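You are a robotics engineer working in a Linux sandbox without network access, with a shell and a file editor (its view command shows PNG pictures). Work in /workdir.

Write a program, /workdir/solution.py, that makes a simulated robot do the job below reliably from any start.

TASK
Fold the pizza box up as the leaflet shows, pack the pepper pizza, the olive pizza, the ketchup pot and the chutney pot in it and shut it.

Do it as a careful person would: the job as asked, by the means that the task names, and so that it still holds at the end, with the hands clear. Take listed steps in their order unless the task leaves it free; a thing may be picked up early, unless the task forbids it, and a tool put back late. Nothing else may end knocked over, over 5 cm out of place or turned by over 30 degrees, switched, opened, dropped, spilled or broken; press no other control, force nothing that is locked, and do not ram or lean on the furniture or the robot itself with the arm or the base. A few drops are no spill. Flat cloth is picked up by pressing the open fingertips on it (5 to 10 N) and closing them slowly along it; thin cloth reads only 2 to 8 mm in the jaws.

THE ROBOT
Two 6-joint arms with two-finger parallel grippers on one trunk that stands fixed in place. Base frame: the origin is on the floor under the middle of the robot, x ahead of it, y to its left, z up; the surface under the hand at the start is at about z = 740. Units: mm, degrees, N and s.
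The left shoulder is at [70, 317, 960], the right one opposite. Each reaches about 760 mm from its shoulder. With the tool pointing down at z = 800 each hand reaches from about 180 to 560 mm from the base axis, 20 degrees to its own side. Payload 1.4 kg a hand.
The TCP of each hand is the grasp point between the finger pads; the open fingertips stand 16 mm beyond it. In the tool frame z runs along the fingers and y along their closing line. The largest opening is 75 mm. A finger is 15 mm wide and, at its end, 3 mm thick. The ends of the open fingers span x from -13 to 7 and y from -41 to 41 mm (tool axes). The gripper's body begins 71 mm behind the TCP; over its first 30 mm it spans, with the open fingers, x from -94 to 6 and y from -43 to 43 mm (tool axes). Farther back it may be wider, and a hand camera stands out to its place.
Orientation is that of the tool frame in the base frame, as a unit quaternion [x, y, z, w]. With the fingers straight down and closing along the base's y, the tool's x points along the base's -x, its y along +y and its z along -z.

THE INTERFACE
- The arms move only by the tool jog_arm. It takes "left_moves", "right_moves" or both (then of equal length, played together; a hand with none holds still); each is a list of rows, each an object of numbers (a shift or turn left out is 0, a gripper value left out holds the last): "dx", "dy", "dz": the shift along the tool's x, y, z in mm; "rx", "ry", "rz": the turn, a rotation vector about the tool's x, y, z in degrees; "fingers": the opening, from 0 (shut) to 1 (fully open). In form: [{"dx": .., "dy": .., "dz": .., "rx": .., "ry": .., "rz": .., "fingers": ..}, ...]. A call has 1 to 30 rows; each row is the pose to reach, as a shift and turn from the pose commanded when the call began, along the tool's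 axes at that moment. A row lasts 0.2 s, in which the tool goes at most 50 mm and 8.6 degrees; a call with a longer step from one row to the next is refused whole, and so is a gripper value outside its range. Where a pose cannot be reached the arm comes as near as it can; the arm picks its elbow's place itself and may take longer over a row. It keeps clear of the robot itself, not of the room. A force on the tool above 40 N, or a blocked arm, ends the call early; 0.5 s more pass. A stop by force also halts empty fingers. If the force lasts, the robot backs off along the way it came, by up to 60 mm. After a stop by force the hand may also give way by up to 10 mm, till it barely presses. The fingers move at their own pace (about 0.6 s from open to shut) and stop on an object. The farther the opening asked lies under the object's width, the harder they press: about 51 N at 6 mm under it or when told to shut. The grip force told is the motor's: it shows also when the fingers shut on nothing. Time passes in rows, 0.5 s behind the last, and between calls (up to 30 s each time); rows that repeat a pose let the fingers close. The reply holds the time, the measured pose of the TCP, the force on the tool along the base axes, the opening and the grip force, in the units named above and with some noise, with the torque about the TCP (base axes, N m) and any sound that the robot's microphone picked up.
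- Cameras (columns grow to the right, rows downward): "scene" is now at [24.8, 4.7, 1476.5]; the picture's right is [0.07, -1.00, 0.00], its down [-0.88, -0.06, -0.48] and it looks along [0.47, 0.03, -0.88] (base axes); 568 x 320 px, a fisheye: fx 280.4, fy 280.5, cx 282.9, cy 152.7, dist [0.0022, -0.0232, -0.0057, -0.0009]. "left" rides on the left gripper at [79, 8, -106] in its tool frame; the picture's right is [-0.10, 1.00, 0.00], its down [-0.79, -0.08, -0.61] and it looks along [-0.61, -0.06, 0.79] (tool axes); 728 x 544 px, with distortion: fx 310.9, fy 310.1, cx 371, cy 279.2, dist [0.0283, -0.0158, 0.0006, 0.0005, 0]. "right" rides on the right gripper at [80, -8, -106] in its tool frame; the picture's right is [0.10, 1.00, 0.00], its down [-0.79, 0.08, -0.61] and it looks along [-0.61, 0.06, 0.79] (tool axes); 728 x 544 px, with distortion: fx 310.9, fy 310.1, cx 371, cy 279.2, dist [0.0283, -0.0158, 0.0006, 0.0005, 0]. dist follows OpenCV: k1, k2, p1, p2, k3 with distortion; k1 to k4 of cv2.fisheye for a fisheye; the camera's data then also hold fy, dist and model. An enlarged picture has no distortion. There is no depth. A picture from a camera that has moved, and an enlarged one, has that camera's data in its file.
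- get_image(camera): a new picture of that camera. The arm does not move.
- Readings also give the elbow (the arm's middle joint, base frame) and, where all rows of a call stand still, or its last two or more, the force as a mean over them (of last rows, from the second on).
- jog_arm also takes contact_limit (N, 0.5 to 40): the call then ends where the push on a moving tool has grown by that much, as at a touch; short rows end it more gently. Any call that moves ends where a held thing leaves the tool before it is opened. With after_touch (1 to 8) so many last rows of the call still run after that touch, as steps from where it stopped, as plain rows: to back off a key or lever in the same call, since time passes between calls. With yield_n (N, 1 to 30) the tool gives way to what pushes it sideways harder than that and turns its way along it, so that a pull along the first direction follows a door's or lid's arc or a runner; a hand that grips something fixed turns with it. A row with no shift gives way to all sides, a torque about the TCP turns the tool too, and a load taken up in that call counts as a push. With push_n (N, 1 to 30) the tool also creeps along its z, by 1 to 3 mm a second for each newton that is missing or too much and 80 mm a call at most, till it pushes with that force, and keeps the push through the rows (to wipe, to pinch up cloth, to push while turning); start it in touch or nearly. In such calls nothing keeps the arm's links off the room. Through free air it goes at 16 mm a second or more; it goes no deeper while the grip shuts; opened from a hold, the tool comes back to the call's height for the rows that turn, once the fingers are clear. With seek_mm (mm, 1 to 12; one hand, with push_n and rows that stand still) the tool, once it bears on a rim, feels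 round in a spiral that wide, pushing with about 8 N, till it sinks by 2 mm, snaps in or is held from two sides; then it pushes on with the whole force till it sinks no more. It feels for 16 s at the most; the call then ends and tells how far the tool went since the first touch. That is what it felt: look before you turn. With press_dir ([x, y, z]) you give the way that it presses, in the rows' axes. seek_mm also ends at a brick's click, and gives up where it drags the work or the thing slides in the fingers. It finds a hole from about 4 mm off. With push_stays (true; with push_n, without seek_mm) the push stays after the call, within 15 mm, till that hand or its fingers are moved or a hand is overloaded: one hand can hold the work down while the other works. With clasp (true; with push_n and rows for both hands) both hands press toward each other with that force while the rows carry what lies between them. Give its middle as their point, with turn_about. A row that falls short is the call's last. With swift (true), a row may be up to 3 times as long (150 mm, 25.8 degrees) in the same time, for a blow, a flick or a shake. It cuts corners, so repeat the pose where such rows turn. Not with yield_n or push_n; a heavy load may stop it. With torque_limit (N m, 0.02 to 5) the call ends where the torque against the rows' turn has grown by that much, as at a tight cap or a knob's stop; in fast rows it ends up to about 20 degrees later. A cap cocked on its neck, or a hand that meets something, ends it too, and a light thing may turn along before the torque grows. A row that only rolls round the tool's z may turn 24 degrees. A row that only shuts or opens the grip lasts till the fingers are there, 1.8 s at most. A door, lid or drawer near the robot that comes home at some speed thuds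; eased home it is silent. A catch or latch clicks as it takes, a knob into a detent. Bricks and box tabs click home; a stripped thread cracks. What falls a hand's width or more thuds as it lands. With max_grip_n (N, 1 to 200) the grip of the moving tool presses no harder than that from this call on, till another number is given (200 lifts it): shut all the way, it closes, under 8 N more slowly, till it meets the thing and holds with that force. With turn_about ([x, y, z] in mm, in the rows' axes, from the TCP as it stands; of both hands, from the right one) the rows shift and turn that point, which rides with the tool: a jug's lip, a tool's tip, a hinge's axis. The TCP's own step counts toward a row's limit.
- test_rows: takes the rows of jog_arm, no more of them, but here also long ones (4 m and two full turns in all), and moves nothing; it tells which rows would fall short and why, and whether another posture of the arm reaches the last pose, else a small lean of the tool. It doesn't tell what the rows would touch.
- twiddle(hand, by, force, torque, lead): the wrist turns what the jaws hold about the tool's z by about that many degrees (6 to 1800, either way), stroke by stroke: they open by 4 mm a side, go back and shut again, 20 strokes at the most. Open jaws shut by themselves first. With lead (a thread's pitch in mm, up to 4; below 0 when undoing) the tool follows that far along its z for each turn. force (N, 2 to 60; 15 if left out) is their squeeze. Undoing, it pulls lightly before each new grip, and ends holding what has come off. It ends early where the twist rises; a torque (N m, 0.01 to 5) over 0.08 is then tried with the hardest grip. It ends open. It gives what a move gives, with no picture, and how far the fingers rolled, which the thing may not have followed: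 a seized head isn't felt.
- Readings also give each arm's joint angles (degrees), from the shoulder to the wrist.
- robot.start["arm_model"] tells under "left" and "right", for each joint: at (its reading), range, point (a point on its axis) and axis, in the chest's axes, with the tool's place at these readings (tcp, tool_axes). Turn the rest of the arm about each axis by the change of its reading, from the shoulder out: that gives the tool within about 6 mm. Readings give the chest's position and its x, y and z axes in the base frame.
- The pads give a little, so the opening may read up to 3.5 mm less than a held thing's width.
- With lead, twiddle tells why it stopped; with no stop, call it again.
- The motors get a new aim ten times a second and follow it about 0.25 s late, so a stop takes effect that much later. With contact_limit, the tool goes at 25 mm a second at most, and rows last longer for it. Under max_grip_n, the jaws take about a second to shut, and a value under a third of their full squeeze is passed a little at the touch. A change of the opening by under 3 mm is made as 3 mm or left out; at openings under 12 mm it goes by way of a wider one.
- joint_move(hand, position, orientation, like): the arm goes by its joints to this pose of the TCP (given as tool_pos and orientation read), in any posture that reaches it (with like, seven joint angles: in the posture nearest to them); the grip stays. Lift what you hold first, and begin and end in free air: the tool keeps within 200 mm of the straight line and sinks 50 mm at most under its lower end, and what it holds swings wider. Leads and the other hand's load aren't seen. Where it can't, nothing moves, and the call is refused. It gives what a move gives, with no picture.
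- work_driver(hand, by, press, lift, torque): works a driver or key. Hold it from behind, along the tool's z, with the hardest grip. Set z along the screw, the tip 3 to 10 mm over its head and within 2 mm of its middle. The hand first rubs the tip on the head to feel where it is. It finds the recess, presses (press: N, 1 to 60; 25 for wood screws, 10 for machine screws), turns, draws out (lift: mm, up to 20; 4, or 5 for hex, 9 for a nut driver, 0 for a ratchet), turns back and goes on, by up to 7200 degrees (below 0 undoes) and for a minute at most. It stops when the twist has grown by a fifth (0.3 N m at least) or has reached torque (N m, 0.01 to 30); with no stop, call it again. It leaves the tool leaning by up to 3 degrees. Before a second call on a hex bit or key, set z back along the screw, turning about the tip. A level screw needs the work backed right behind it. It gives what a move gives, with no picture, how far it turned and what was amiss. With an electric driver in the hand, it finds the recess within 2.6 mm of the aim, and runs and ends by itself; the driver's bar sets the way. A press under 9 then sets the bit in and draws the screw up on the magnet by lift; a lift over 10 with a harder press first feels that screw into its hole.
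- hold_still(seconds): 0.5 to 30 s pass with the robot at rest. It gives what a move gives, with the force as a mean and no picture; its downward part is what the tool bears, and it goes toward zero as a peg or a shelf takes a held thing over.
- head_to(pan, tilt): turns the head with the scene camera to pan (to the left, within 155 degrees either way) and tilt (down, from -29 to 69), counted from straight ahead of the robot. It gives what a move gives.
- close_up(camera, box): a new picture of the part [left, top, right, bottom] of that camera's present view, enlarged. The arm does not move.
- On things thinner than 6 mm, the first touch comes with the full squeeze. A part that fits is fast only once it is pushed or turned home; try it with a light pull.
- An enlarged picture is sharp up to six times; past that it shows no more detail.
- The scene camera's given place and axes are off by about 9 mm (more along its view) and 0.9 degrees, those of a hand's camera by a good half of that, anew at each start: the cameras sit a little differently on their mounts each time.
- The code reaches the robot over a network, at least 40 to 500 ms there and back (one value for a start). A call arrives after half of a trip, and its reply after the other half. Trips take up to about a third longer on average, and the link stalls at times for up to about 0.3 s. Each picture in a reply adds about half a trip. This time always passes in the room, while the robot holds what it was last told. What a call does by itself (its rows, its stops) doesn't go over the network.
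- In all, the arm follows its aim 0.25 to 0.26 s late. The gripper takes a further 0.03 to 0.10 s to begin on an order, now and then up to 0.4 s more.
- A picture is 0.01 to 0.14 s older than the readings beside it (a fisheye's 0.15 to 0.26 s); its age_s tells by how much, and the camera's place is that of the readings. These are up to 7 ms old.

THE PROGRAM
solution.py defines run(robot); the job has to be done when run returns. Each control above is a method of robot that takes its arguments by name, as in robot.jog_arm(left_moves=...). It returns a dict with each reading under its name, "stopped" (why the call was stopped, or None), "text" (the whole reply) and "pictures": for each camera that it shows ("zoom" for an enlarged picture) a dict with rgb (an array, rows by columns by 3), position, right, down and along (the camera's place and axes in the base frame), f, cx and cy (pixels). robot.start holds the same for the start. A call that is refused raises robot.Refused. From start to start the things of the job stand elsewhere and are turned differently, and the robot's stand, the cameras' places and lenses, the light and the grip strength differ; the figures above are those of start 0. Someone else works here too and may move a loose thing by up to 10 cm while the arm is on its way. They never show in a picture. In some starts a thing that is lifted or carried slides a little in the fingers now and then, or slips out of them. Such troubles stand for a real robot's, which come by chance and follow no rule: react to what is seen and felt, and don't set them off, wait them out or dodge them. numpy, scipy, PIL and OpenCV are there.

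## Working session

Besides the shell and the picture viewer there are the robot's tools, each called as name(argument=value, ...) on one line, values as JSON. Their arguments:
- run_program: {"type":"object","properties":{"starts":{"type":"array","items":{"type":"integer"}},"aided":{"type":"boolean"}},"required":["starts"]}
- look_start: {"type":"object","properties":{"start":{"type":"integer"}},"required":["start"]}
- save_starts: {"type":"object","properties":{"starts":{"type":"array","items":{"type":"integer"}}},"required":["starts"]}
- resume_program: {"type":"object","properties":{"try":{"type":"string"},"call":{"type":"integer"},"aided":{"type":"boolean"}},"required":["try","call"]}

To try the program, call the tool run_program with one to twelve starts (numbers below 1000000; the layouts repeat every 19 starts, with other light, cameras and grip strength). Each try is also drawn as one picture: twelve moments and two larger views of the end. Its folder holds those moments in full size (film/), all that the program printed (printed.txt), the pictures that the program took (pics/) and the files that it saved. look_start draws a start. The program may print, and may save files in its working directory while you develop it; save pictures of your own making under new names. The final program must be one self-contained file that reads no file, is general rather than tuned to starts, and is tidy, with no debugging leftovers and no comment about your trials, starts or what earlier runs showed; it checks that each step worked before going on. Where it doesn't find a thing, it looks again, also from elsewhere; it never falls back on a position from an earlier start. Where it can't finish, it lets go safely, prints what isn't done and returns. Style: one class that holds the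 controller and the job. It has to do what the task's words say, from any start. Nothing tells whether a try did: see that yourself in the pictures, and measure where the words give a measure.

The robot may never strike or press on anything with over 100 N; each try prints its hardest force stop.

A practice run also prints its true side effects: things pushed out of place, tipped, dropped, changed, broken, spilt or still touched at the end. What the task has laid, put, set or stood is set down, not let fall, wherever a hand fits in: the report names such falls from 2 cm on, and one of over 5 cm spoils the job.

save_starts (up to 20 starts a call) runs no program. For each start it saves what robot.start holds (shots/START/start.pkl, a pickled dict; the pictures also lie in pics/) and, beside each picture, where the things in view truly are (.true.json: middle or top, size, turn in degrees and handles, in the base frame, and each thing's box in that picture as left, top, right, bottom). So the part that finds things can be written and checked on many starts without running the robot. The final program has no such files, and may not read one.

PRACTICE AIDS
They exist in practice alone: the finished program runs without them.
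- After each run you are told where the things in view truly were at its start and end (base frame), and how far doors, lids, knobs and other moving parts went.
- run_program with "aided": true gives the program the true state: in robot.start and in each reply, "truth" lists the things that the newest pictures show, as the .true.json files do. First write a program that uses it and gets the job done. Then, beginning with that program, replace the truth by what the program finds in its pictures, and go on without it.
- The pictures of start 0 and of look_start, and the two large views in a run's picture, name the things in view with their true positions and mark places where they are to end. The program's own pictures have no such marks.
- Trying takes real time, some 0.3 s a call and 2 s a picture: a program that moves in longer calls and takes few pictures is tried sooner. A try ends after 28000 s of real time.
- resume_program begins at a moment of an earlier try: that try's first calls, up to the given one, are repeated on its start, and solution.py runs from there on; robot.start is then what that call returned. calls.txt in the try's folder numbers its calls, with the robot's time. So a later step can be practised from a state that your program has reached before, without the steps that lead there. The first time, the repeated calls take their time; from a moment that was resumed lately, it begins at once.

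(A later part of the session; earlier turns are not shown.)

```bash
cd /workdir && ls && wc -l src/* && cat mk.sh && cat src/a_head.py src/b_arm.py
```

```text
__pycache__
dev
mk.sh
pics
runs
shots
solution.py
src
src_ctx10
src_ctx11
src_ctx8
src_ctx9
start0
tmp
   167 src/a_head.py
   327 src/b_arm.py
    98 src/c1_pictures.py
   147 src/c2_survey.py
   143 src/c3_calibrate.py
    72 src/c4_box.py
    88 src/d_plan.py
   179 src/e_fold.py
    97 src/f_straddle.py
   119 src/g_slide.py
   203 src/h_pack.py
   167 src/i_shut.py
   230 src/j_job.py
    43 src/x_dev.py
  2080 total
#!/bin/bash
# mk.sh experiment.py [state.pkl] : builds a development solution.py
cd /workdir; cat src/[a-w]*.py src/x_dev.py dev/base1.py > solution.py
if [ -n "$2" ]; then python -c "
import base64,zlib,sys; print('BLOB=%r'%base64.b64encode(zlib.compress(open('$2','rb').read())).decode())" >> solution.py; else echo "BLOB=None" >> solution.py; fi
cat $1 >> solution.py; python -m py_compile solution.py
"""Folds a pizza box from its flat blank, packs two pizzas and two pots into it and shuts it.

Lengths are mm and angles degrees. The box frame has its origin on the table under the middle of the
base, x toward the box's right side, y toward its lid and z up.
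"""
import itertools
import re

import cv2
import numpy as np
from scipy.ndimage import grey_erosion, map_coordinates
from scipy.optimize import least_squares
from scipy.spatial.transform import Rotation

HANDS = ('left', 'right')
OTHER = {'left': 'right', 'right': 'left'}
TABLE = 740.0
X, Y, Z = np.eye(3)

# The arms: six joints each, the left one mirrored.
MIRROR = {'left': -1, 'right': 1}
JOINT_MIN = np.array([-148.0, -88, 24, -88, 2, -118])
JOINT_MAX = np.array([173.0, 118, 175, 88, 178, 118])
STIFFNESS = np.array([300.0, 380, 300, 13, 14, 11])  # N m / rad
UPPER_ARM, FOREARM, WRIST, ELBOW_BEND = 264.0, 252.3, 73.8, 13.77
WRIST_TO_TCP = np.array([44.0, 0, 166.5])
OPEN, TIP = 75.0, 16.0
PARKED = np.array([-75.0, 0, 95, 85, 90, 0])
PLATFORM = np.array([[-120.0, -395, 797], [167, 395, 885]])
# Balls that fill a finger (x, y beyond its pad, z, radius) and the rest of the hand (x, y, z, radius).
FINGER_BALLS = np.array([[0, 3, 0, 4], [-18, 3, 0, 4], [-2, 7, -19, 8], [-36, 7, -19, 8], [-8, 14, -44, 14],
                         [-40, 14, -44, 14], [-72, 14, -44, 14], [-15, 16, -66, 20], [-72, 16, -66, 20.0]])
HAND_BALLS = np.array([[-44, 0, -88, 45], [-44, 0, -125, 38], [-44, 0, -166, 42], [82, 0, -115, 26],
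                       [42, 0, -125, 16], [5, 0, -130, 16.0]])
LINK_RADII = np.array([46.0, 40, 42, 38, 38, 40, 48, 52, 45, 45])


def mirrored(outline):
    return [(-x, y) for x, y in outline[::-1]]


def symmetric(half):
    return half + mirrored(half)


# The blank. Each panel: its parent, a point on its crease, the axis it folds about, its outline.
PANELS = {
    'base': (None, None, None, symmetric([(101.6, -96.6), (101.6, 96.6)])),
    'front wall': ('base', (0, -96.6), -X, symmetric([(102.4, -146.6), (102.4, -96.6)])),
    'wall top': ('front wall', (0, -146.6), -X, symmetric([(98, -153.3), (98, -146.6)])),
    'inner wall': ('wall top', (0, -153.3), -X, symmetric(
        [(37.6, -199.3), (40.7, -202.6), (71.2, -202.6), (73.7, -199.3), (94.9, -199.3), (97.7, -153.3)])),
    'back wall': ('base', (0, 96.6), X, symmetric([(101.5, 96.6), (101.5, 146.7)])),
    'lid': ('back wall', (0, 146.7), X, symmetric([(97.1, 146.7), (97.1, 329.5)])),
    'flap': ('lid', (0, 329.5), X, symmetric([(92, 329.5), (80.3, 371.4)])),
}
SIDES = {'right': 1, 'left': -1}
for _side, _sign in SIDES.items():
    _flip = list if _sign > 0 else mirrored
    PANELS.update({
        f'{_side} side': ('base', (_sign * 101.6, 0), -_sign * Y, _flip(
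            [(101.6, -93.1), (151.5, -93.1), (151.5, 93.1), (101.6, 93.1)])),
        f'{_side} front ear': (f'{_side} side', (0, -93.1), -X, _flip(
            [(104.8, -93.1), (104.8, -151.8), (138.3, -151.8), (148.8, -133), (148.8, -93.1)])),
        f'{_side} back ear': (f'{_side} side', (0, 93.1), X, _flip(
            [(105, 93.1), (149.2, 93.1), (149.2, 130), (139.3, 149.5), (105, 149.5)])),
        f'{_side} wing': ('lid', (_sign * 97.1, 0), -_sign * Y, _flip(
            [(97.1, 153), (104.8, 154.2), (112.9, 159.3), (122, 168.8), (131.2, 182), (139.3, 198.3),
             (139.3, 306), (97.1, 322.8)])),
    })
SLOT = [(37.2, -92), (74.5, -92), (74.5, -87), (37.2, -87)]
CARD = 3.0
# How far each kind of panel is overbent, and the angle at which it then has to rest.
BENDS = {'side': (160, 89), 'flap': (116, 56), 'wing': (166, 94)}
# The steepest tilt of a hand that stands on the card.
TILT = 38.0
# What goes into the box, and where; the tray that it comes on.
PLACES = {'pepper pizza': (-24, 42), 'olive pizza': (-24, -30), 'ketchup pot': (59, 42), 'chutney pot': (59, -30)}
SIZES = {'pizza': (114, 52, 22), 'pot': (46, 46, 32), 'tray': (150, 300, 14)}
FLOOR = 4.0
LEANS = range(-30, 31, 10)
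# The room that the folded box takes with its lid laid back.
OPEN_BOX = np.array([[-104.0, -99, 0], [104, 360, 53]])
# What has to lie on the table.
BORNE = np.array([[-50, -50, 0], [50, -50, 0], [-50, 100, 0], [50, 100, 0], [0, 300, 0.0]])


def vec(*values):
    return np.array(values, float)


def unit(v):
    return v / (np.linalg.norm(v, axis=-1, keepdims=True) + 1e-12)


def turn(vector):
    """Rotation matrices of rotation vectors in degrees."""
    v = np.radians(np.asarray(vector, float))
    return Rotation.from_rotvec(v.reshape(-1, 3)).as_matrix().reshape(v.shape + (3,))


def turn_vector(matrix):
    return np.degrees(Rotation.from_matrix(matrix.reshape(-1, 3, 3)).as_rotvec()).reshape(matrix.shape[:-1])


def about(axis, angle):
    """Rotation matrices about the axis number 0, 1 or 2."""
    a = np.radians(angle)
    m = np.zeros(np.shape(a) + (3, 3))
    i, j = (axis + 1) % 3, (axis + 2) % 3
    m[..., axis, axis] = 1
    m[..., i, i] = m[..., j, j] = np.cos(a)
    m[..., j, i] = np.sin(a)
    m[..., i, j] = -m[..., j, i]
    return m


def apply(matrix, v):
    return (matrix @ np.asarray(v, float)[..., None])[..., 0]


def cos_sin(angle):
    return np.cos(np.radians(angle)), np.sin(np.radians(angle))


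def inside(outline, points):
    a = np.asarray(outline, float)
    b = np.roll(a, -1, 0)
    x, y = points[..., :1], points[..., 1:2]
    crossing = a[:, 0] + (y - a[:, 1]) * (b[:, 0] - a[:, 0]) / (b[:, 1] - a[:, 1] + 1e-12)
    return (((a[:, 1] > y) != (b[:, 1] > y)) & (x < crossing)).sum(-1) % 2 == 1


def box_distance(points, low, high):
    """Signed distance from an upright box."""
    d = np.maximum(low - points, points - high)
    return np.linalg.norm(np.maximum(d, 0), axis=-1) + np.minimum(d.max(-1), 0)


class Trouble(Exception):
    """A step did not work out."""


class PizzaBoxJob:
    """The controller of both arms and the job."""

    def __init__(self, robot):
        self.robot = robot
        self.reading = robot.start
        self.aim = {hand: self.read_pose(hand) for hand in HANDS}
        self.heard = ''
        self.adrift = {hand: True for hand in HANDS}
        self.opening = {hand: OPEN for hand in HANDS}
        self.offsets = {camera: np.zeros(6) for camera in HANDS + ('scene',)}
        self.trim = {hand: np.zeros(6) for hand in HANDS}
        self.mounts = {camera: np.zeros(6) for camera in HANDS + ('scene',)}
        self.random = np.random.default_rng(0)
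        self.palette = {}
        self.overview = self.table = self.box = None
        self.angles = {name: 0.0 for name in PANELS if name != 'base'}
        self.doubts = {name: 0.0 for name in self.angles}
        self.locked, self.home, self.undone = False, None, ['find the blank']
        self.obstacles = {}
        self.things = {}
        self.rim = self.rim_points()
        self.outlines = [np.vstack([np.linspace(a, b, 1 + int(np.linalg.norm(a - b) / 40), endpoint=False) for a, b in zip(outline, np.roll(outline, -1, 0))])
                         for outline in (np.array(panel[3]) for panel in PANELS.values())]

    # ---------------------------------------------------------------- kinematics

    @staticmethod
    def chain(hand, q):
        """The TCP, the tool's axes, and the shoulder, elbow, wrist and roll joints at the joint angles q."""
        s = MIRROR[hand]
        frame = about(2, s * q[..., 0])
        joints = [vec(60, -300 * s, 960) + 20 * frame[..., 0]]
        pitches = np.cumsum(q[..., 1:4], -1) - [0, ELBOW_BEND, 0]
        for i, length in enumerate((UPPER_ARM, FOREARM, WRIST)):
            link = frame @ about(1, pitches[..., i])
            joints.append(joints[-1] + length * link[..., 2])
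        axes = link @ about(0, s * (q[..., 4] - 90)) @ about(2, s * q[..., 5])
        return joints[-1] + axes @ WRIST_TO_TCP, axes, joints

    @staticmethod
    def solve(hand, position, axes):
        """The joint angles for a pose of the TCP; out of reach, the arm is stretched toward it."""
        s = MIRROR[hand]
        w = position - axes @ WRIST_TO_TCP - vec(60, -300 * s, 960)
        swing = np.degrees(np.arctan2(w[..., 1], w[..., 0]))
        m = about(2, -swing) @ axes
        pitch = np.degrees(np.arctan2(m[..., 0, 2], m[..., 2, 2])) % 360
        yaw = np.degrees(np.arcsin(np.clip(-m[..., 1, 2], -1, 1)))
        n = about(0, -yaw) @ about(1, -pitch) @ m
        roll = np.degrees(np.arctan2(n[..., 1, 0], n[..., 0, 0]))
        c, sn = cos_sin(pitch)
        r, z = np.hypot(w[..., 0], w[..., 1]) - 20 - WRIST * sn, w[..., 2] - WRIST * c
        bend = np.arccos(np.clip((r * r + z * z - UPPER_ARM ** 2 - FOREARM ** 2) / (2 * UPPER_ARM * FOREARM), -1, 1))
        shoulder = np.degrees(np.arctan2(r, z) - np.arctan2(FOREARM * np.sin(bend), UPPER_ARM + FOREARM * np.cos(bend)))
        elbow = np.degrees(bend) + ELBOW_BEND
        return np.stack([s * swing, shoulder, elbow, pitch - shoulder - elbow, 90 + s * yaw, s * roll], -1)

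    def joint_margin(self, hand, q):
        q = q - self.offsets[hand]
        return np.minimum(q - JOINT_MIN, JOINT_MAX - q).min(-1)

    def read_pose(self, hand):
        return vec(*self.reading[hand + '_tool_pos']), Rotation.from_quat(self.reading[hand + '_orientation']).as_matrix()

    def joints(self, hand):
        """The true joint angles, by the readings and the calibration."""
        return self.solve(hand, *self.read_pose(hand)) + self.offsets[hand]

    def aimed_joints(self, hand):
        return self.solve(hand, *self.aim[hand]) + self.offsets[hand] - self.trim[hand]

    def pose(self, hand):
        return self.chain(hand, self.joints(hand))[:2]

    def force(self, hand):
        return vec(*self.reading[hand + '_contact_force'])

    def spring(self, hand, q, point, force):
        """How far the soft joints must be aimed past q for a point of the tool to push with this force."""
        position, axes, _ = self.chain(hand, q + np.vstack([np.zeros(6), 0.01 * np.eye(6)]))
        moved = position + axes @ point
        torque = (moved[1:] - moved[0]) @ force / np.radians(0.01) / 1000
        return np.clip(np.degrees(torque / STIFFNESS), -9.5, 9.5)

    # ---------------------------------------------------------------- motion

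    def call(self, control, **arguments):
        reply = getattr(self.robot, control)(**arguments)
        if 'left_tool_pos' in reply:
            self.reading = reply
        self.heard += str(reply.get('heard', ''))
        return reply

    def play(self, paths, **options):
        """Plays rows of true joint angles and opening (7 numbers each), for one hand or for both together.
        Gives why it ended early, or None, and the number of rows that are done."""
        count = max(len(path) for path in paths.values())
        for first in range(0, count, 30):
            moves, ends = {}, {}
            for hand, path in paths.items():
                rows = np.asarray(path)[np.minimum(np.arange(first, min(first + 30, count)), len(path) - 1)]
                position, axes, _ = self.chain(hand, rows[:, :6] - self.offsets[hand] + self.trim[hand])
                origin, frame = self.aim[hand]
                values = np.c_[(position - origin) @ frame, turn_vector(frame.T @ axes), np.clip(rows[:, 6] / OPEN, 0, 1)]
                moves[hand + '_moves'] = [dict(zip(('dx', 'dy', 'dz', 'rx', 'ry', 'rz', 'fingers'), row))
                                          for row in values.tolist()]
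                ends[hand] = (position[-1], axes[-1]), rows[-1, 6]
                self.adrift[hand] |= np.diff(np.r_[self.opening[hand], rows[:, 6]]).max() > 0.5
            reply = self.call('jog_arm', **moves, **options)
            short = [f'{key}: {reply[key]}' for key in reply if 'hand out of reach' in key]
            stopped = reply['stopped'] or ''.join(short)
            for hand, (aim, opening) in ends.items():
                self.aim[hand] = self.read_pose(hand) if stopped else aim
                self.opening[hand] = opening
                self.adrift[hand] |= bool(short)
            if stopped:
                row = re.search(r'row (\d+)', stopped)
                return stopped, first + (int(row[1]) if row else 0)
        return None, count

    def anchor(self, hand):
        """Makes sure of the commanded pose, from which the rows count: letting go of a thing shifts it."""
        if not self.adrift[hand]:
            return
        position, axes = self.read_pose(hand)
        try:
            self.call('joint_move', hand=hand, position=position.tolist(), like=self.reading[hand + '_joint angles'],
                      orientation=Rotation.from_matrix(axes).as_quat().tolist())
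            self.adrift[hand], self.aim[hand] = False, (position, axes)
        except self.robot.Refused:
            pass

    def rows_through(self, hand, waypoints, step=45.0, spin=8.0):
        """Rows from the present aim through the waypoints, straight in the joints between them."""
        rows = [np.r_[self.aimed_joints(hand), self.opening[hand]]]
        for waypoint in waypoints:
            for count in itertools.count(1):
                part = np.linspace(rows[-1], waypoint, count + 1)
                position, axes, _ = self.chain(hand, part[:, :6])
                turns = np.linalg.norm(turn_vector(axes[:-1].transpose(0, 2, 1) @ axes[1:]), axis=1)
                if np.linalg.norm(np.diff(position, axis=0), axis=1).max() <= step and turns.max() <= spin:
                    break
            rows += list(part[1:])
        return rows[1:]

    def waypoint(self, hand, place, axes, opening=None, finger=0, force=(0, 0, 0)):
        """Joint angles and opening that put a fingertip (-1, 1, or 0 for between them) at a place, pushing."""
        opening = self.opening[hand] if opening is None else opening
        point = vec(0, finger * opening / 2, TIP)
        q = self.solve(hand, place - axes @ point, axes)
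        return np.r_[q + self.spring(hand, q, point, vec(*force)), opening]

    def fingertip(self, hand, finger=0):
        position, axes = self.pose(hand)
        return position + axes @ vec(0, finger * self.reading[hand + '_grip_width'] / 2, TIP)

    def move(self, waypoints, step=12.0, rest=0, holding=False, **options):
        """Moves each hand through its waypoints; a stop by force is trouble. Tells whether a hold has lasted."""
        paths = {hand: self.rows_through(hand, points, step) for hand, points in waypoints.items()}
        paths = {hand: path + path[-1:] * rest for hand, path in paths.items()}
        for _ in range(5):
            stopped, done = self.play(paths, **options)
            if not stopped or holding and 'left the tool' in stopped:
                return not stopped
            if 'left the tool' not in stopped and 'out of reach' not in stopped:
                break
            paths = {hand: self.rows_through(hand, path[done:] or path[-1:]) for hand, path in paths.items()}
        raise Trouble(f'the arm was stopped: {stopped}')

    def bear_down(self, hand, row, finger, force):
        """Trims the aim till the fingertip presses down with this force."""
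        for _ in range(3):
            lacking = force - self.force(hand)[2]
            if abs(lacking) < 3.5:
                break
            self.trim[hand] = self.trim[hand] + self.spring(hand, row[:6], vec(0, finger * row[6] / 2, TIP), -np.clip(lacking, -10, 10) * Z)
            self.move({hand: [row]})

    def settle(self, hand, goal, step=20.0):
        """Goes to a waypoint in free air and trims the aim till the joints have got there."""
        self.anchor(hand)
        self.move({hand: [goal]}, step)
        for _ in range(6):
            lacking = goal[:6] - self.joints(hand)
            self.trace(hand, lacking, self.chain(hand, goal[:6])[0] - self.pose(hand)[0])
            if np.linalg.norm(self.chain(hand, goal[:6])[0] - self.pose(hand)[0]) < 1.5 and abs(lacking).max() < 1.2:
                break
            self.trim[hand] = np.clip(self.trim[hand] + 0.8 * lacking, -3, 3)
            self.move({hand: [goal]})

    # ---------------------------------------------------------------- keeping clear

    @staticmethod
    def hand_balls(opening):
        fingers = FINGER_BALLS + [0, opening / 2, 0, 0]
        return np.vstack([fingers, fingers * [1, -1, 1, 1], HAND_BALLS])

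    def arm_balls(self, hand, q, opening):
        """Middles and radii of balls that fill the hand and the arm."""
        position, axes, (shoulder, elbow, wrist, roll) = self.chain(hand, q)
        balls = self.hand_balls(opening)
        across = unit(np.cross(wrist - elbow, elbow - shoulder))
        knee = elbow + 58 * np.cross(across, wrist - elbow) / FOREARM + 14 * (wrist - elbow) / FOREARM
        links = [roll + 66 * np.cross(across, roll - wrist) / WRIST, (wrist + roll) / 2, wrist, 0.75 * wrist + 0.25 * knee,
                 (wrist + knee) / 2, 0.25 * wrist + 0.75 * knee, knee, elbow, (2 * elbow + shoulder) / 3, (elbow + 2 * shoulder) / 3]
        middles = position[..., None, :] + balls[:, :3] @ np.swapaxes(axes, -1, -2)
        return np.concatenate([middles, np.stack(links, -2)], -2), np.r_[balls[:, 3], LINK_RADII]

    def room_distance(self, points):
        """Distance from the platform, the leaflet and whatever else stands on the table."""
        distance = box_distance(points, *PLATFORM)
        for origin, yaw, low, high, lean in self.obstacles.values():
            local = (points - origin) @ about(2, yaw)
            d = box_distance(local, low, high)
            if lean:
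                c, s = cos_sin(lean)
                d = np.maximum(d, local[..., 2] * s - (local[..., 1] - low[1]) * c)
            distance = np.minimum(distance, d)
        return distance

    def things_distance(self, points, skip=(), things=None):
        """Distance from the tray, the pizzas and the pots."""
        distance = np.full(points.shape[:-1], 1e3)
        for name, pose in (things or self.things).items():
            if name not in skip:
                size = vec(*SIZES[name.split()[-1]])
                origin, frame = self.box_frame(pose)
                local = (points - origin) @ frame
                if name.endswith('pot'):
                    local[..., 0], local[..., 1] = np.hypot(local[..., 0], local[..., 1]), 0
                distance = np.minimum(distance, box_distance(local, size * [-0.5, -0.5, 0], size * [0.5, 0.5, 1] + FLOOR * Z * (name != 'tray')))
        return distance

    def card_distance(self, points, angles, skip=()):
        """Distance of points in the box frame from the box's panels."""
        distance = np.full(points.shape[:-1], 1e3)
        for name, (axes, shift) in self.panel_frames(angles).items():
            if name not in skip:
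                outline = np.array(PANELS[name][3])
                low, high = np.r_[outline.min(0), 0], np.r_[outline.max(0), CARD]
                distance = np.minimum(distance, box_distance((points - shift) @ axes, low, high))
        return distance

    @staticmethod
    def gap(first, second):
        """The least distance between two sets of balls."""
        a, ra, b, rb = (np.float32(part) for part in (*first, *second))
        squares = (a * a).sum(-1)[..., :, None] + (b * b).sum(-1)[..., None, :] - 2 * a @ np.swapaxes(b, -1, -2)
        return (np.sqrt(np.maximum(squares, 0)) - ra[:, None] - rb).min((-1, -2))

    def clearance(self, hand, q, opening):
        """How far the arm stays from everything at these joint angles, beyond what the other arm needs."""
        middles, radii = self.arm_balls(hand, q, opening)
        other = self.arm_balls(OTHER[hand], self.joints(OTHER[hand]), self.opening[OTHER[hand]])
        distance = np.minimum(self.room_distance(middles), np.minimum(self.things_distance(middles), middles[..., 2] - TABLE) - 12)
        if self.box is None:
            distance = np.minimum(distance, middles[..., 2] - TABLE - 100)
        else:
            distance = np.minimum(distance, self.card_distance(self.in_box(middles), self.angles) - 12)
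        return np.minimum((distance - radii).min(-1), self.gap((middles, radii), other) - 25)

    def route(self, hand, goal, opening):
        """Waypoints through free air to the goal's joint angles."""
        ends = np.array([self.aimed_joints(hand), goal])
        width = max(opening, self.opening[hand])
        at_ends = self.clearance(hand, ends, width)
        places = self.chain(hand, ends)[0]
        even = np.linspace(0, 1, 10)[1:]
        shares = np.array([even ** 1.7, even, even, 1 - (1 - even) ** 1.7])[..., None]

        def shortfalls(vias):
            corners = np.concatenate([np.tile(ends[0], (len(vias), 1, 1)), vias, np.tile(goal, (len(vias), 1, 1))], 1)
            steps = np.diff(corners, axis=1)
            q = corners[:, :-1, None] + steps[:, :, None] * shares
            away = np.linalg.norm(self.chain(hand, q)[0][..., None, :] - places, axis=-1)
            wanted = np.minimum((at_ends - 3 + 0.2 * away).min(-1), 30)
            return np.maximum(wanted - self.clearance(hand, q, width), 0), np.linalg.norm(steps, axis=-1)

        best = ends[0] + (goal - ends[0]) * vec(0.2, 0.5, 0.8)[:, None]
        if shortfalls(best[None])[0].max() == 0:
            return [goal]
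        for number in range(24):
            noise = self.random.normal(size=(30, 3, 6)) + self.random.normal(size=(30, 1, 6))
            vias = best + noise * [8, 10, 12, 14, 10, 10] * self.random.uniform(0.1, 1.3, (30, 1, 1))
            vias[0], vias[1:8, :, 1] = best, vias[1:8, :, 1] - (15 if number == 0 else 0)
            vias = np.clip(vias, JOINT_MIN + self.offsets[hand] + 4, JOINT_MAX + self.offsets[hand] - 4)
            lacking, lengths = shortfalls(vias)
            worst = lacking.max((1, 2))
            chosen = np.argmin(30 * worst + (lacking.mean(2) * lengths).sum(1) + lengths.sum(1))
            best = vias[chosen]
            if worst[chosen] < number / 4:
                break
        if worst[chosen] > 20:
            raise Trouble(f'no free way for the {hand} arm')
        return list(best) + [goal]

    def travel(self, hand, goal, rest=0):
        """Goes through free air to a waypoint."""
        self.trim[hand] = np.zeros(6)
        self.anchor(hand)
        self.move({hand: [np.r_[q, goal[6]] for q in self.route(hand, goal[:6], goal[6])]}, 45, rest)

    def park(self, *hands):
        for hand in hands:
            if abs(self.aimed_joints(hand) - PARKED).max() > 8:
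                self.travel(hand, np.r_[PARKED, OPEN])

    # ---------------------------------------------------------------- the box's shape

    def box_frame(self, box=None):
        """The origin and axes of a pose on the table: x, y, turn and, where a hand has seen it so, height."""
        box = self.box if box is None else box
        return np.concatenate([box[..., :2], TABLE + box[..., 3:].sum(-1, keepdims=True)], -1), about(2, box[..., 2])

    def in_box(self, points):
        origin, axes = self.box_frame()
        return (points - origin) @ axes

    def in_room(self, points):
        origin, axes = self.box_frame()
        return origin + np.asarray(points, float) @ axes.T

    @staticmethod
    def panel_frames(angles):
        """For each panel, the turn and shift that take it from the flat blank to its folded place."""
        shape = np.shape(angles['lid'])
        frames = {'base': (np.tile(np.eye(3), shape + (1, 1)), np.zeros(shape + (3,)))}
        for name, (parent, crease, axis, _) in PANELS.items():
            if parent:
                axes, shift = frames[parent]
                pivot, fold = vec(*crease, CARD / 2), about(abs(axis).argmax(), axis.sum() * angles[name])
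                frames[name] = axes @ fold, shift + apply(axes, pivot - fold @ pivot)
        return frames

    @staticmethod
    def rim_points(spacing=5.0):
        """Points along the cut edges of the flat blank: their panels, places and outward directions."""
        numbers, places, outward = [], [], []
        loops = [(name, panel[3], 1) for name, panel in PANELS.items()] + [('base', SLOT, -1), ('base', mirrored(SLOT), -1)]
        for name, outline, sign in loops:
            for a, b in zip(np.array(outline), np.roll(outline, -1, 0)):
                count = max(1, int(np.linalg.norm(b - a) / spacing))
                points = a + (b - a) * (np.arange(count)[:, None] + 0.5) / count
                normal = sign * unit(b - a)[::-1] * [1, -1]
                joined = np.any([inside(panel[3], points + 0.7 * normal) for other, panel in PANELS.items() if other != name], 0)
                for point in points[~joined]:
                    numbers.append(list(PANELS).index(name))
                    places.append(np.r_[point, CARD / 2])
                    outward.append(np.r_[normal, 0])
        return np.array(numbers), np.array(places), np.array(outward)
```

```bash
cd /workdir && cat src/d_plan.py src/e_fold.py
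```

```text
    # ---------------------------------------------------------------- choosing hands and postures

    @staticmethod
    def tool_axes(push, back=0.0, lean=0.0, flip=1):
        """Fingers down and closing along the way of the push; leaning back from that way, and sideways."""
        upright = np.stack([np.cross(flip * push, -Z), flip * push, -Z], 1)
        return turn(back * np.cross(push, Z)) @ upright @ about(1, lean)

    @staticmethod
    def option(axes, places, opening, finger=0, cost=0.0, **more):
        """One way to do a step: the places that a fingertip passes in the box frame, with the tool's axes."""
        places = np.array(places, float)
        axes = np.broadcast_to(axes, (len(places), 3, 3))
        return dict(axes=axes, tcp=places - axes @ vec(0, finger * opening / 2, TIP), opening=opening,
                    finger=finger, cost=cost, **more)

    def clear_of_card(self, options, angles, skip, wanted=8.0):
        """The options in which the hand keeps off the panels that it isn't meant to touch."""
        balls = self.hand_balls(options[0]['opening'])
        middles = np.array([o['tcp'][:, None] + balls[:, :3] @ o['axes'].transpose(0, 2, 1) for o in options])
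        distance = (self.card_distance(middles, angles, skip) - balls[:, 3]).min((1, 2))
        return [dict(o, cost=o['cost'] + max(wanted - d, 0) / wanted) for o, d in zip(options, distance) if d > 0]

    @staticmethod
    def tightness(room, least, ample):
        """The cost of having little room."""
        return np.where(room > least, 5 * np.maximum((ample - room) / (ample - least), 0) ** 3, np.inf)

    def rate(self, hand, options, boxes, avoid=None):
        """The cost of each option for a hand, with the box at each of these places; and the joint angles."""
        origin, frame = self.box_frame(boxes)
        frame = frame[:, None, None]
        tcp = origin[:, None, None] + apply(frame, [o['tcp'] for o in options])
        q = self.solve(hand, tcp, frame @ np.array([o['axes'] for o in options]))
        margin = self.joint_margin(hand, q).min(-1)
        usable = (margin > 1) & (abs(np.diff(q[..., 5])).max(-1, initial=0) < 150)
        middles, radii = self.arm_balls(hand, q[usable], options[0]['opening'])
        room = np.full(margin.shape, -1.0)
        avoid = self.loose_things() if avoid is None else avoid
        near = self.things_distance(middles, [name for name in self.things if name not in avoid]) + 8
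        guarded = box_distance(self.arm_balls(hand, q[usable] - self.offsets[hand], options[0]['opening'])[0], *PLATFORM) - 14
        room[usable] = (np.minimum(self.room_distance(middles), np.minimum(near, guarded)) - radii).min((-1, -2))
        cost = [o['cost'] for o in options] + self.tightness(margin, 1, 15) + self.tightness(room, 4, 26)
        if 'foot' in options[0]:
            feet = origin[:, None] + apply(frame[:, 0], [o['foot'] for o in options])
            cost = cost + self.tightness(self.table_room(feet), 6, 25)
        return cost, q

    def choose(self, works, holds, boxes, fares, hands=HANDS):
        """The cheapest place for the box, with an option for the working hand and one for the other."""
        best = (np.inf, self.box, None, None)
        for hand in hands:
            work_cost, work_q = self.rate(hand, works, boxes)
            order = np.argsort(work_cost.min(1) + fares)[:np.isfinite(work_cost.min(1)).sum()]
            if len(order) == 0:
                continue
            order = order[np.unique(np.int32(np.linspace(0, 1, 90) ** 2 * (len(order) - 1)))]
            if holds is None:
                n, i = order[0], work_cost[order[0]].argmin()
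                best = min(best, (fares[n] + work_cost[n, i], boxes[n], dict(works[i], hand=hand), None), key=lambda plan: plan[0])
                continue
            hold_cost, hold_q = self.rate(OTHER[hand], holds, boxes[order])
            bound = work_cost[order].min(1) + hold_cost.min(1) + fares[order]
            for m in np.argsort(bound):
                if bound[m] >= best[0]:
                    break
                n = order[m]
                i, j = (np.argsort(cost)[:min(most, np.isfinite(cost).sum())] for cost, most in ((work_cost[n], 24), (hold_cost[m], 70)))
                gap = self.gap(self.arm_balls(hand, work_q[n, i][:, None, works[0].get('alone', 0):], works[0]['opening']),
                               self.arm_balls(OTHER[hand], hold_q[m, j][None, :, -1:], holds[0]['opening'])).min(-1)
                total = fares[n] + work_cost[n, i][:, None] + hold_cost[m, j] + self.tightness(gap, 18, 60)
                a, b = np.unravel_index(total.argmin(), total.shape)
                if total[a, b] < best[0]:
                    best = (total[a, b], boxes[n], dict(works[i[a]], hand=hand), dict(holds[j[b]], hand=OTHER[hand]))
        return best

    def hold_options(self, spots, angles):
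        """Ways to press the base on the table with the shut fingers."""
        options = []
        tilts = [(0, 0)] + list(itertools.product((20, 36), range(0, 360, 45)))
        for spot, (tilt, toward), roll in itertools.product(spots, tilts, range(0, 360, 60)):
            axes = turn(tilt * vec(*cos_sin(toward), 0)) @ about(2, roll) @ np.diag([-1.0, 1, -1])
            options.append(self.option(axes, [vec(*spot[:2], CARD + 60), vec(*spot[:2], CARD)], 0, cost=spot[2] + (tilt / 50) ** 2, spot=vec(*spot[:2], CARD), foot=vec(*spot[:2], 0)))
        return self.clear_of_card(options, angles, ['base'] + [name for name in angles if self.lies_flat(name, angles)])

    def lies_flat(self, name, angles):
        return name == 'base' or (abs(angles[name]) < 8 and self.lies_flat(PANELS[name][0], angles))

    # ---------------------------------------------------------------- strokes

    def on_panel(self, name, point, **changes):
        """Where a point of the flat blank lies in the box frame, with some creases at other angles."""
        angles = dict(self.angles, **{key.replace('_', ' '): value for key, value in changes.items()})
        axes, shift = self.panel_frames(angles)[name]
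        return shift + axes @ vec(*point)

    def stroke(self, way, place, force=(0, 0, 0), opening=None, axes=None):
        """The waypoint for the working fingertip of an option at a place in the box frame, or in the option's own."""
        origin, frame = self.box_frame(way.get('frame'))
        return self.waypoint(way['hand'], origin + frame @ place, frame @ (way['axes'][0] if axes is None else axes),
                             way['opening'] if opening is None else opening, way['finger'], frame @ vec(*force))

    def felt(self, way):
        """Where the working fingertip is, in the box frame."""
        origin, frame = self.box_frame(way.get('frame'))
        return (self.fingertip(way['hand'], way['finger']) - origin) @ frame

    def press(self, hold, brace=0.0):
        """Presses the base on the table, bracing it against a push from its front."""
        hand, spot = hold['hand'], hold['spot']
        self.settle(hand, self.stroke(hold, spot + 10 * Z))
        self.move({hand: [self.stroke(hold, spot - 3 * Z)]}, 5)
        spot = self.felt(hold)
        force = vec(0, -brace, -24)
        self.move({hand: [self.stroke(hold, spot, share * force) for share in (0.33, 0.67, 1)]}, 8)
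        self.bear_down(hand, self.stroke(hold, spot, force), 0, 23)
        self.st('hold', hand)

    def let_up(self, hold):
        spot = self.felt(hold)
        self.move({hold['hand']: [self.stroke(hold, spot, -6 * Z), self.stroke(hold, spot + 8 * Z), self.stroke(hold, spot + 68 * Z)]}, 20)

    def ear_pose(self, ear, flip, lean, angle, side):
        """The place between the fingertips and the tool's axes that hold an ear at these angles of its own and of its side."""
        sign, end = SIDES[ear.split()[0]], 1 if 'back' in ear else -1
        axes, shift = self.panel_frames({**self.angles, ear: angle, PANELS[ear][0]: side})[ear]
        grasp = np.stack([flip * end * Y, np.cross(-sign * X, flip * end * Y), -sign * X], 1) @ about(1, -flip * lean)
        return shift + axes @ vec(sign * 131, end * (93.1 + 40 - lean / 8), CARD / 2), axes @ grasp

    def ear_options(self, ear):
        """Ways to take an ear from above and turn it in, all the way or a part of it."""
        options, start = [], self.angles[ear]
        grasps = [(1, 0), (1, 14), (1, 28), (-1, -24), (-1, -12), (-1, 0), (-1, 12), (-1, 24)]
        for (flip, lean), askew, (most, cost) in itertools.product(grasps, (0, 24), ((145, 0), (132, 0.6), (100, 2.8), (80, 3.2))):
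            if most > 100 or start < 30:
                above = self.ear_pose(ear, flip, lean, start, 86)[0] + 50 * Z
                places, axes = zip(*[self.ear_pose(ear, flip, lean, angle, 86) for angle in np.linspace(start + askew, most, 5)])
                options.append(self.option(np.array([axes[0], *axes]), [above, *places], 44, cost=cost + (lean / 40) ** 2 + askew / 80,
                                           flip=flip, lean=lean, most=most, askew=askew))
        return options

    def fold_ear(self, way, ear):
        hand, side, most = way['hand'], self.angles[PANELS[ear][0]], way['most']

        def hold(angle, side, opening, height=0.0, askew=0.0):
            place = self.ear_pose(ear, way['flip'], way['lean'], angle, side)[0]
            axes = self.ear_pose(ear, way['flip'], way['lean'], angle + askew, side)[1]
            return self.stroke(way, place + height * Z, opening=opening, axes=axes)

        start, upright = self.angles[ear], np.clip(side, 84, 88)
        self.settle(hand, hold(start, side, 44, 30, way['askew']))
        self.move({hand: [hold(start, side, 44, 0, way['askew']), hold(start, side, 16, 0, way['askew']),
                          hold(start + way['askew'], upright, 0)]}, 10, rest=4, max_grip_n=25)
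        self.st('grip', hand)
        start += way['askew']
        self.doubts[ear] = 30
        for part in np.array_split(np.linspace(start, most, 24), 3):
            self.move({hand: [hold(angle, upright, 0) for angle in part]}, 12)
            self.st(f'ear {part[-1]:.0f}', hand)
        self.snap()
        self.call('hold_still', seconds=30 if most > 100 else 5)
        rest = 0.62 * most
        self.expect(20, **{ear: 0.6 * most - 2})
        self.doubts[PANELS[ear][0]] = 0 if self.locked else 6
        self.move({hand: [hold(angle, upright, 0) for angle in np.linspace(most, rest, 10)] + [hold(rest, upright, 30)] * 3 + [hold(rest, upright, 30, 55)]}, 15)
        self.st('rest', hand)

    def front_options(self):
        """Ways to raise the front wall with one finger and to fold its inner wall over with the other."""
        path = [(-210, 60, 32), (-199, 0, 10), (-199, 0, 32), (-115, 70, 32), (-180, 30, 40), (-112, 50, 40), (-112, 32, 23), (-122, 12, 0), (-122, 75, 0)]
        return [self.option([self.tool_axes(Y, back, lean, flip) for _, _, back in path], [(x, y, z) for y, z, _ in path], OPEN, -flip,
                            (lean / 35) ** 2 + abs(x) / 100, x=x, lean=lean, flip=flip)
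                for x, lean, flip in itertools.product((-20, 0, 20), (-26, -13, 0, 13, 26), (1, -1))]

    def lift_front(self, way, push):
        """Bends the flat front wall up a little by its edge, then gets a fingertip under it and swings it up."""
        hand, low = way['hand'], 5 * abs(cos_sin(way['lean'])[1])

        def hook(back, angle, radius, push=0.0, lift=0.0, height=0.0):
            c, s = cos_sin(angle)
            place = vec(way['x'], -96.6 - radius * c, radius * s + low + height)
            return self.stroke(way, place, (0, push * c + lift * s, lift * c - push * s), axes=self.tool_axes(Y, back, way['lean'], way['flip']))

        def meet_edge(back, push):
            self.settle(hand, hook(back, 0, 114, height=8))
            self.move({hand: [hook(back, 0, 111, height=-3)]}, 4)
            ground = self.felt(way)[2] - low - 1
            self.move({hand: [hook(back, 0, 102.7, share * push, -3, ground) for share in (0, 0.3, 0.6, 0.8, 1, 1)]}, 6)
            self.st('edge', hand, way['finger'])

        if self.on_panel('inner wall', (0, -199, 0))[2] < 7:
            meet_edge(10, push)
            self.move({hand: [hook(10, angle, 102.7 - angle / 10, push * (1 - angle / 120), 3) for angle in np.linspace(3, 33, 8)]}, 10)
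            self.st('up', hand, way['finger'])
            self.move({hand: [hook(10, 16, 102, 8), hook(10, 6, 103, 2), hook(10, 7, 118)]}, 12)
        meet_edge(32, 10)
        for stages in (((4, 100, 10, 3), (20, 96, 10, 3)), ((20, 96, 10, 3), (45, 80, 4, 3)), ((45, 80, 4, 3), (76, 72, 1, 3))):
            self.move({hand: [hook(32, *stage) for stage in np.linspace(*stages, 6)]}, 8)
            self.st(f'lift {stages[1][0]}', hand, way['finger'])
        self.move({hand: [hook(32, angle, radius) for angle, radius in ((60, 76), (45, 80), (28, 88), (26, 130), (50, 150))]}, 14)
        self.st('rest', hand, way['finger'])

    def lock_front(self, way):
        """Pushes the front wall upright and folds the inner wall over the ears. Tells whether the tabs clicked home."""
        hand, x = way['hand'], way['x']
        bent = self.angles['wall top'] + self.angles['inner wall']

        def spot(y, z, back, opening=OPEN, push=0.0, load=(0, 0, 0), asked=None):
            """The rear fingertip at a place and pushing, the front one bearing a load."""
            row = self.stroke(way, vec(x, y, z), push * Y, opening, self.tool_axes(Y, back, way['lean'], way['flip']))
            row[:6] += self.spring(hand, row[:6], vec(0, -way['finger'] * opening / 2, TIP), self.box_frame()[1] @ vec(*load))
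            return np.r_[row[:6], opening if asked is None else asked]

        def behind(angle):
            _, y, z = self.on_panel('front wall', (0, -152, -1), front_wall=angle)
            height = min(z - 4, 16)
            return spot(y + height * 0.25, min(z - height + max(angle - 70, 0) / 2, 45), 14, push=2 + angle / 30)

        def under(angle, height=0.0):
            _, y, z = self.on_panel('inner wall', (0, -168, -2), front_wall=angle)
            return spot(y - 11, z - 9 + height, 40, 14)

        def over(slope, back, radius, gap, force):
            c, s = cos_sin(slope)
            top = 6.7 * vec(*cos_sin(max(slope, 0)))
            ahead, z = 1.5 + top[0] + radius * c - 1.5 * s, 52 + top[1] + radius * s + 1.5 * c
            gap = gap if bent < 56 else 0
            opening = (ahead + gap) / cos_sin(back)[0]
            return spot(-98.1 - gap, z - opening * cos_sin(back)[1], back, opening, 2 * (gap == 0), (0, force * max(s, 0), -force * c))

        wall = self.angles['front wall']
        if bent < 56:
            _, y, z = self.on_panel('inner wall', (0, -199.3, 0))
            self.move({hand: [spot(min(y, -150) - 45, height, 40, 14) for height in (z + 30, z - 25)]}, 20)
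            self.settle(hand, under(max(wall - 16, 12)))
            self.move({hand: [under(angle) for angle in np.linspace(wall - 10, 90, 12)]}, 8)
            self.st('wall', hand, -way['finger'])
        else:
            _, y, z = self.on_panel('front wall', (0, -152, -1))
            self.move({hand: [spot(y - 12, 100, 14)]}, 20)
            self.settle(hand, spot(y - 12, z + 15, 14))
            self.move({hand: [spot(y - 12, max(z - 16, 1), 14)]}, 10)
            self.move({hand: [behind(angle) for angle in np.linspace(wall, 90, 12)]}, 8)
            self.move({hand: [spot(-98.1, 44, back, push=5) for back in (20, 27, 34, 40)]}, 8)
            self.st('tilted', hand, way['finger'])
        stages = [(90, 40, 14, 11, 6), (75, 40, 14, 10, 11), (60, 40, 15, 9, 13), (45, 40, 17, 9, 12), (30, 39, 20, 9, 9), (15, 33, 24, 8, 7),
                  (0, 24, 29, 5, 7), (-20, 15, 32, 0, 8), (-35, 11, 34, 0, 6), (-50, 7, 36, 0, 4), (-60, 3, 39, 0, 3)]
        if bent >= 56:
            stages = [(36, 40, 30, 0, 0), (18, 33, 31, 0, 3), *stages[6:]]
        stages = [stage for stage in stages if stage[0] <= max(95 - bent, 36)]
        for stage in stages:
            self.move({hand: [over(*stage)]}, 6, rest=1, max_grip_n=200)
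            self.st(f'over {stage[0]}', hand, -way['finger'])
        self.heard = ''
        for height in (14, 11, 8):
            self.move({hand: [spot(-98.1, height, 0, 28, 3)]}, 6, max_grip_n=200)
            self.move({hand: [spot(-98.1, height, 0, 12, 3, asked=0)]}, 4, rest=6)
            self.st('pinch', hand, way['finger'])
            if self.reading[hand + '_grip_width'] < 12:
                self.move({hand: [spot(-98.1, height, 0, 10, asked=0)]}, rest=10, max_grip_n=4)
                self.st('eased', hand, way['finger'])
            if 'click' in self.heard:
                break
        self.move({hand: [spot(-98.1 - gap, 14, 0, 10 + 2 * gap) for gap in (5, 10, 20, 32)] + [spot(-130, 80, 0, 74)]}, 15, max_grip_n=200)
        self.st('rest', hand, way['finger'])
        return 'click' in self.heard
```

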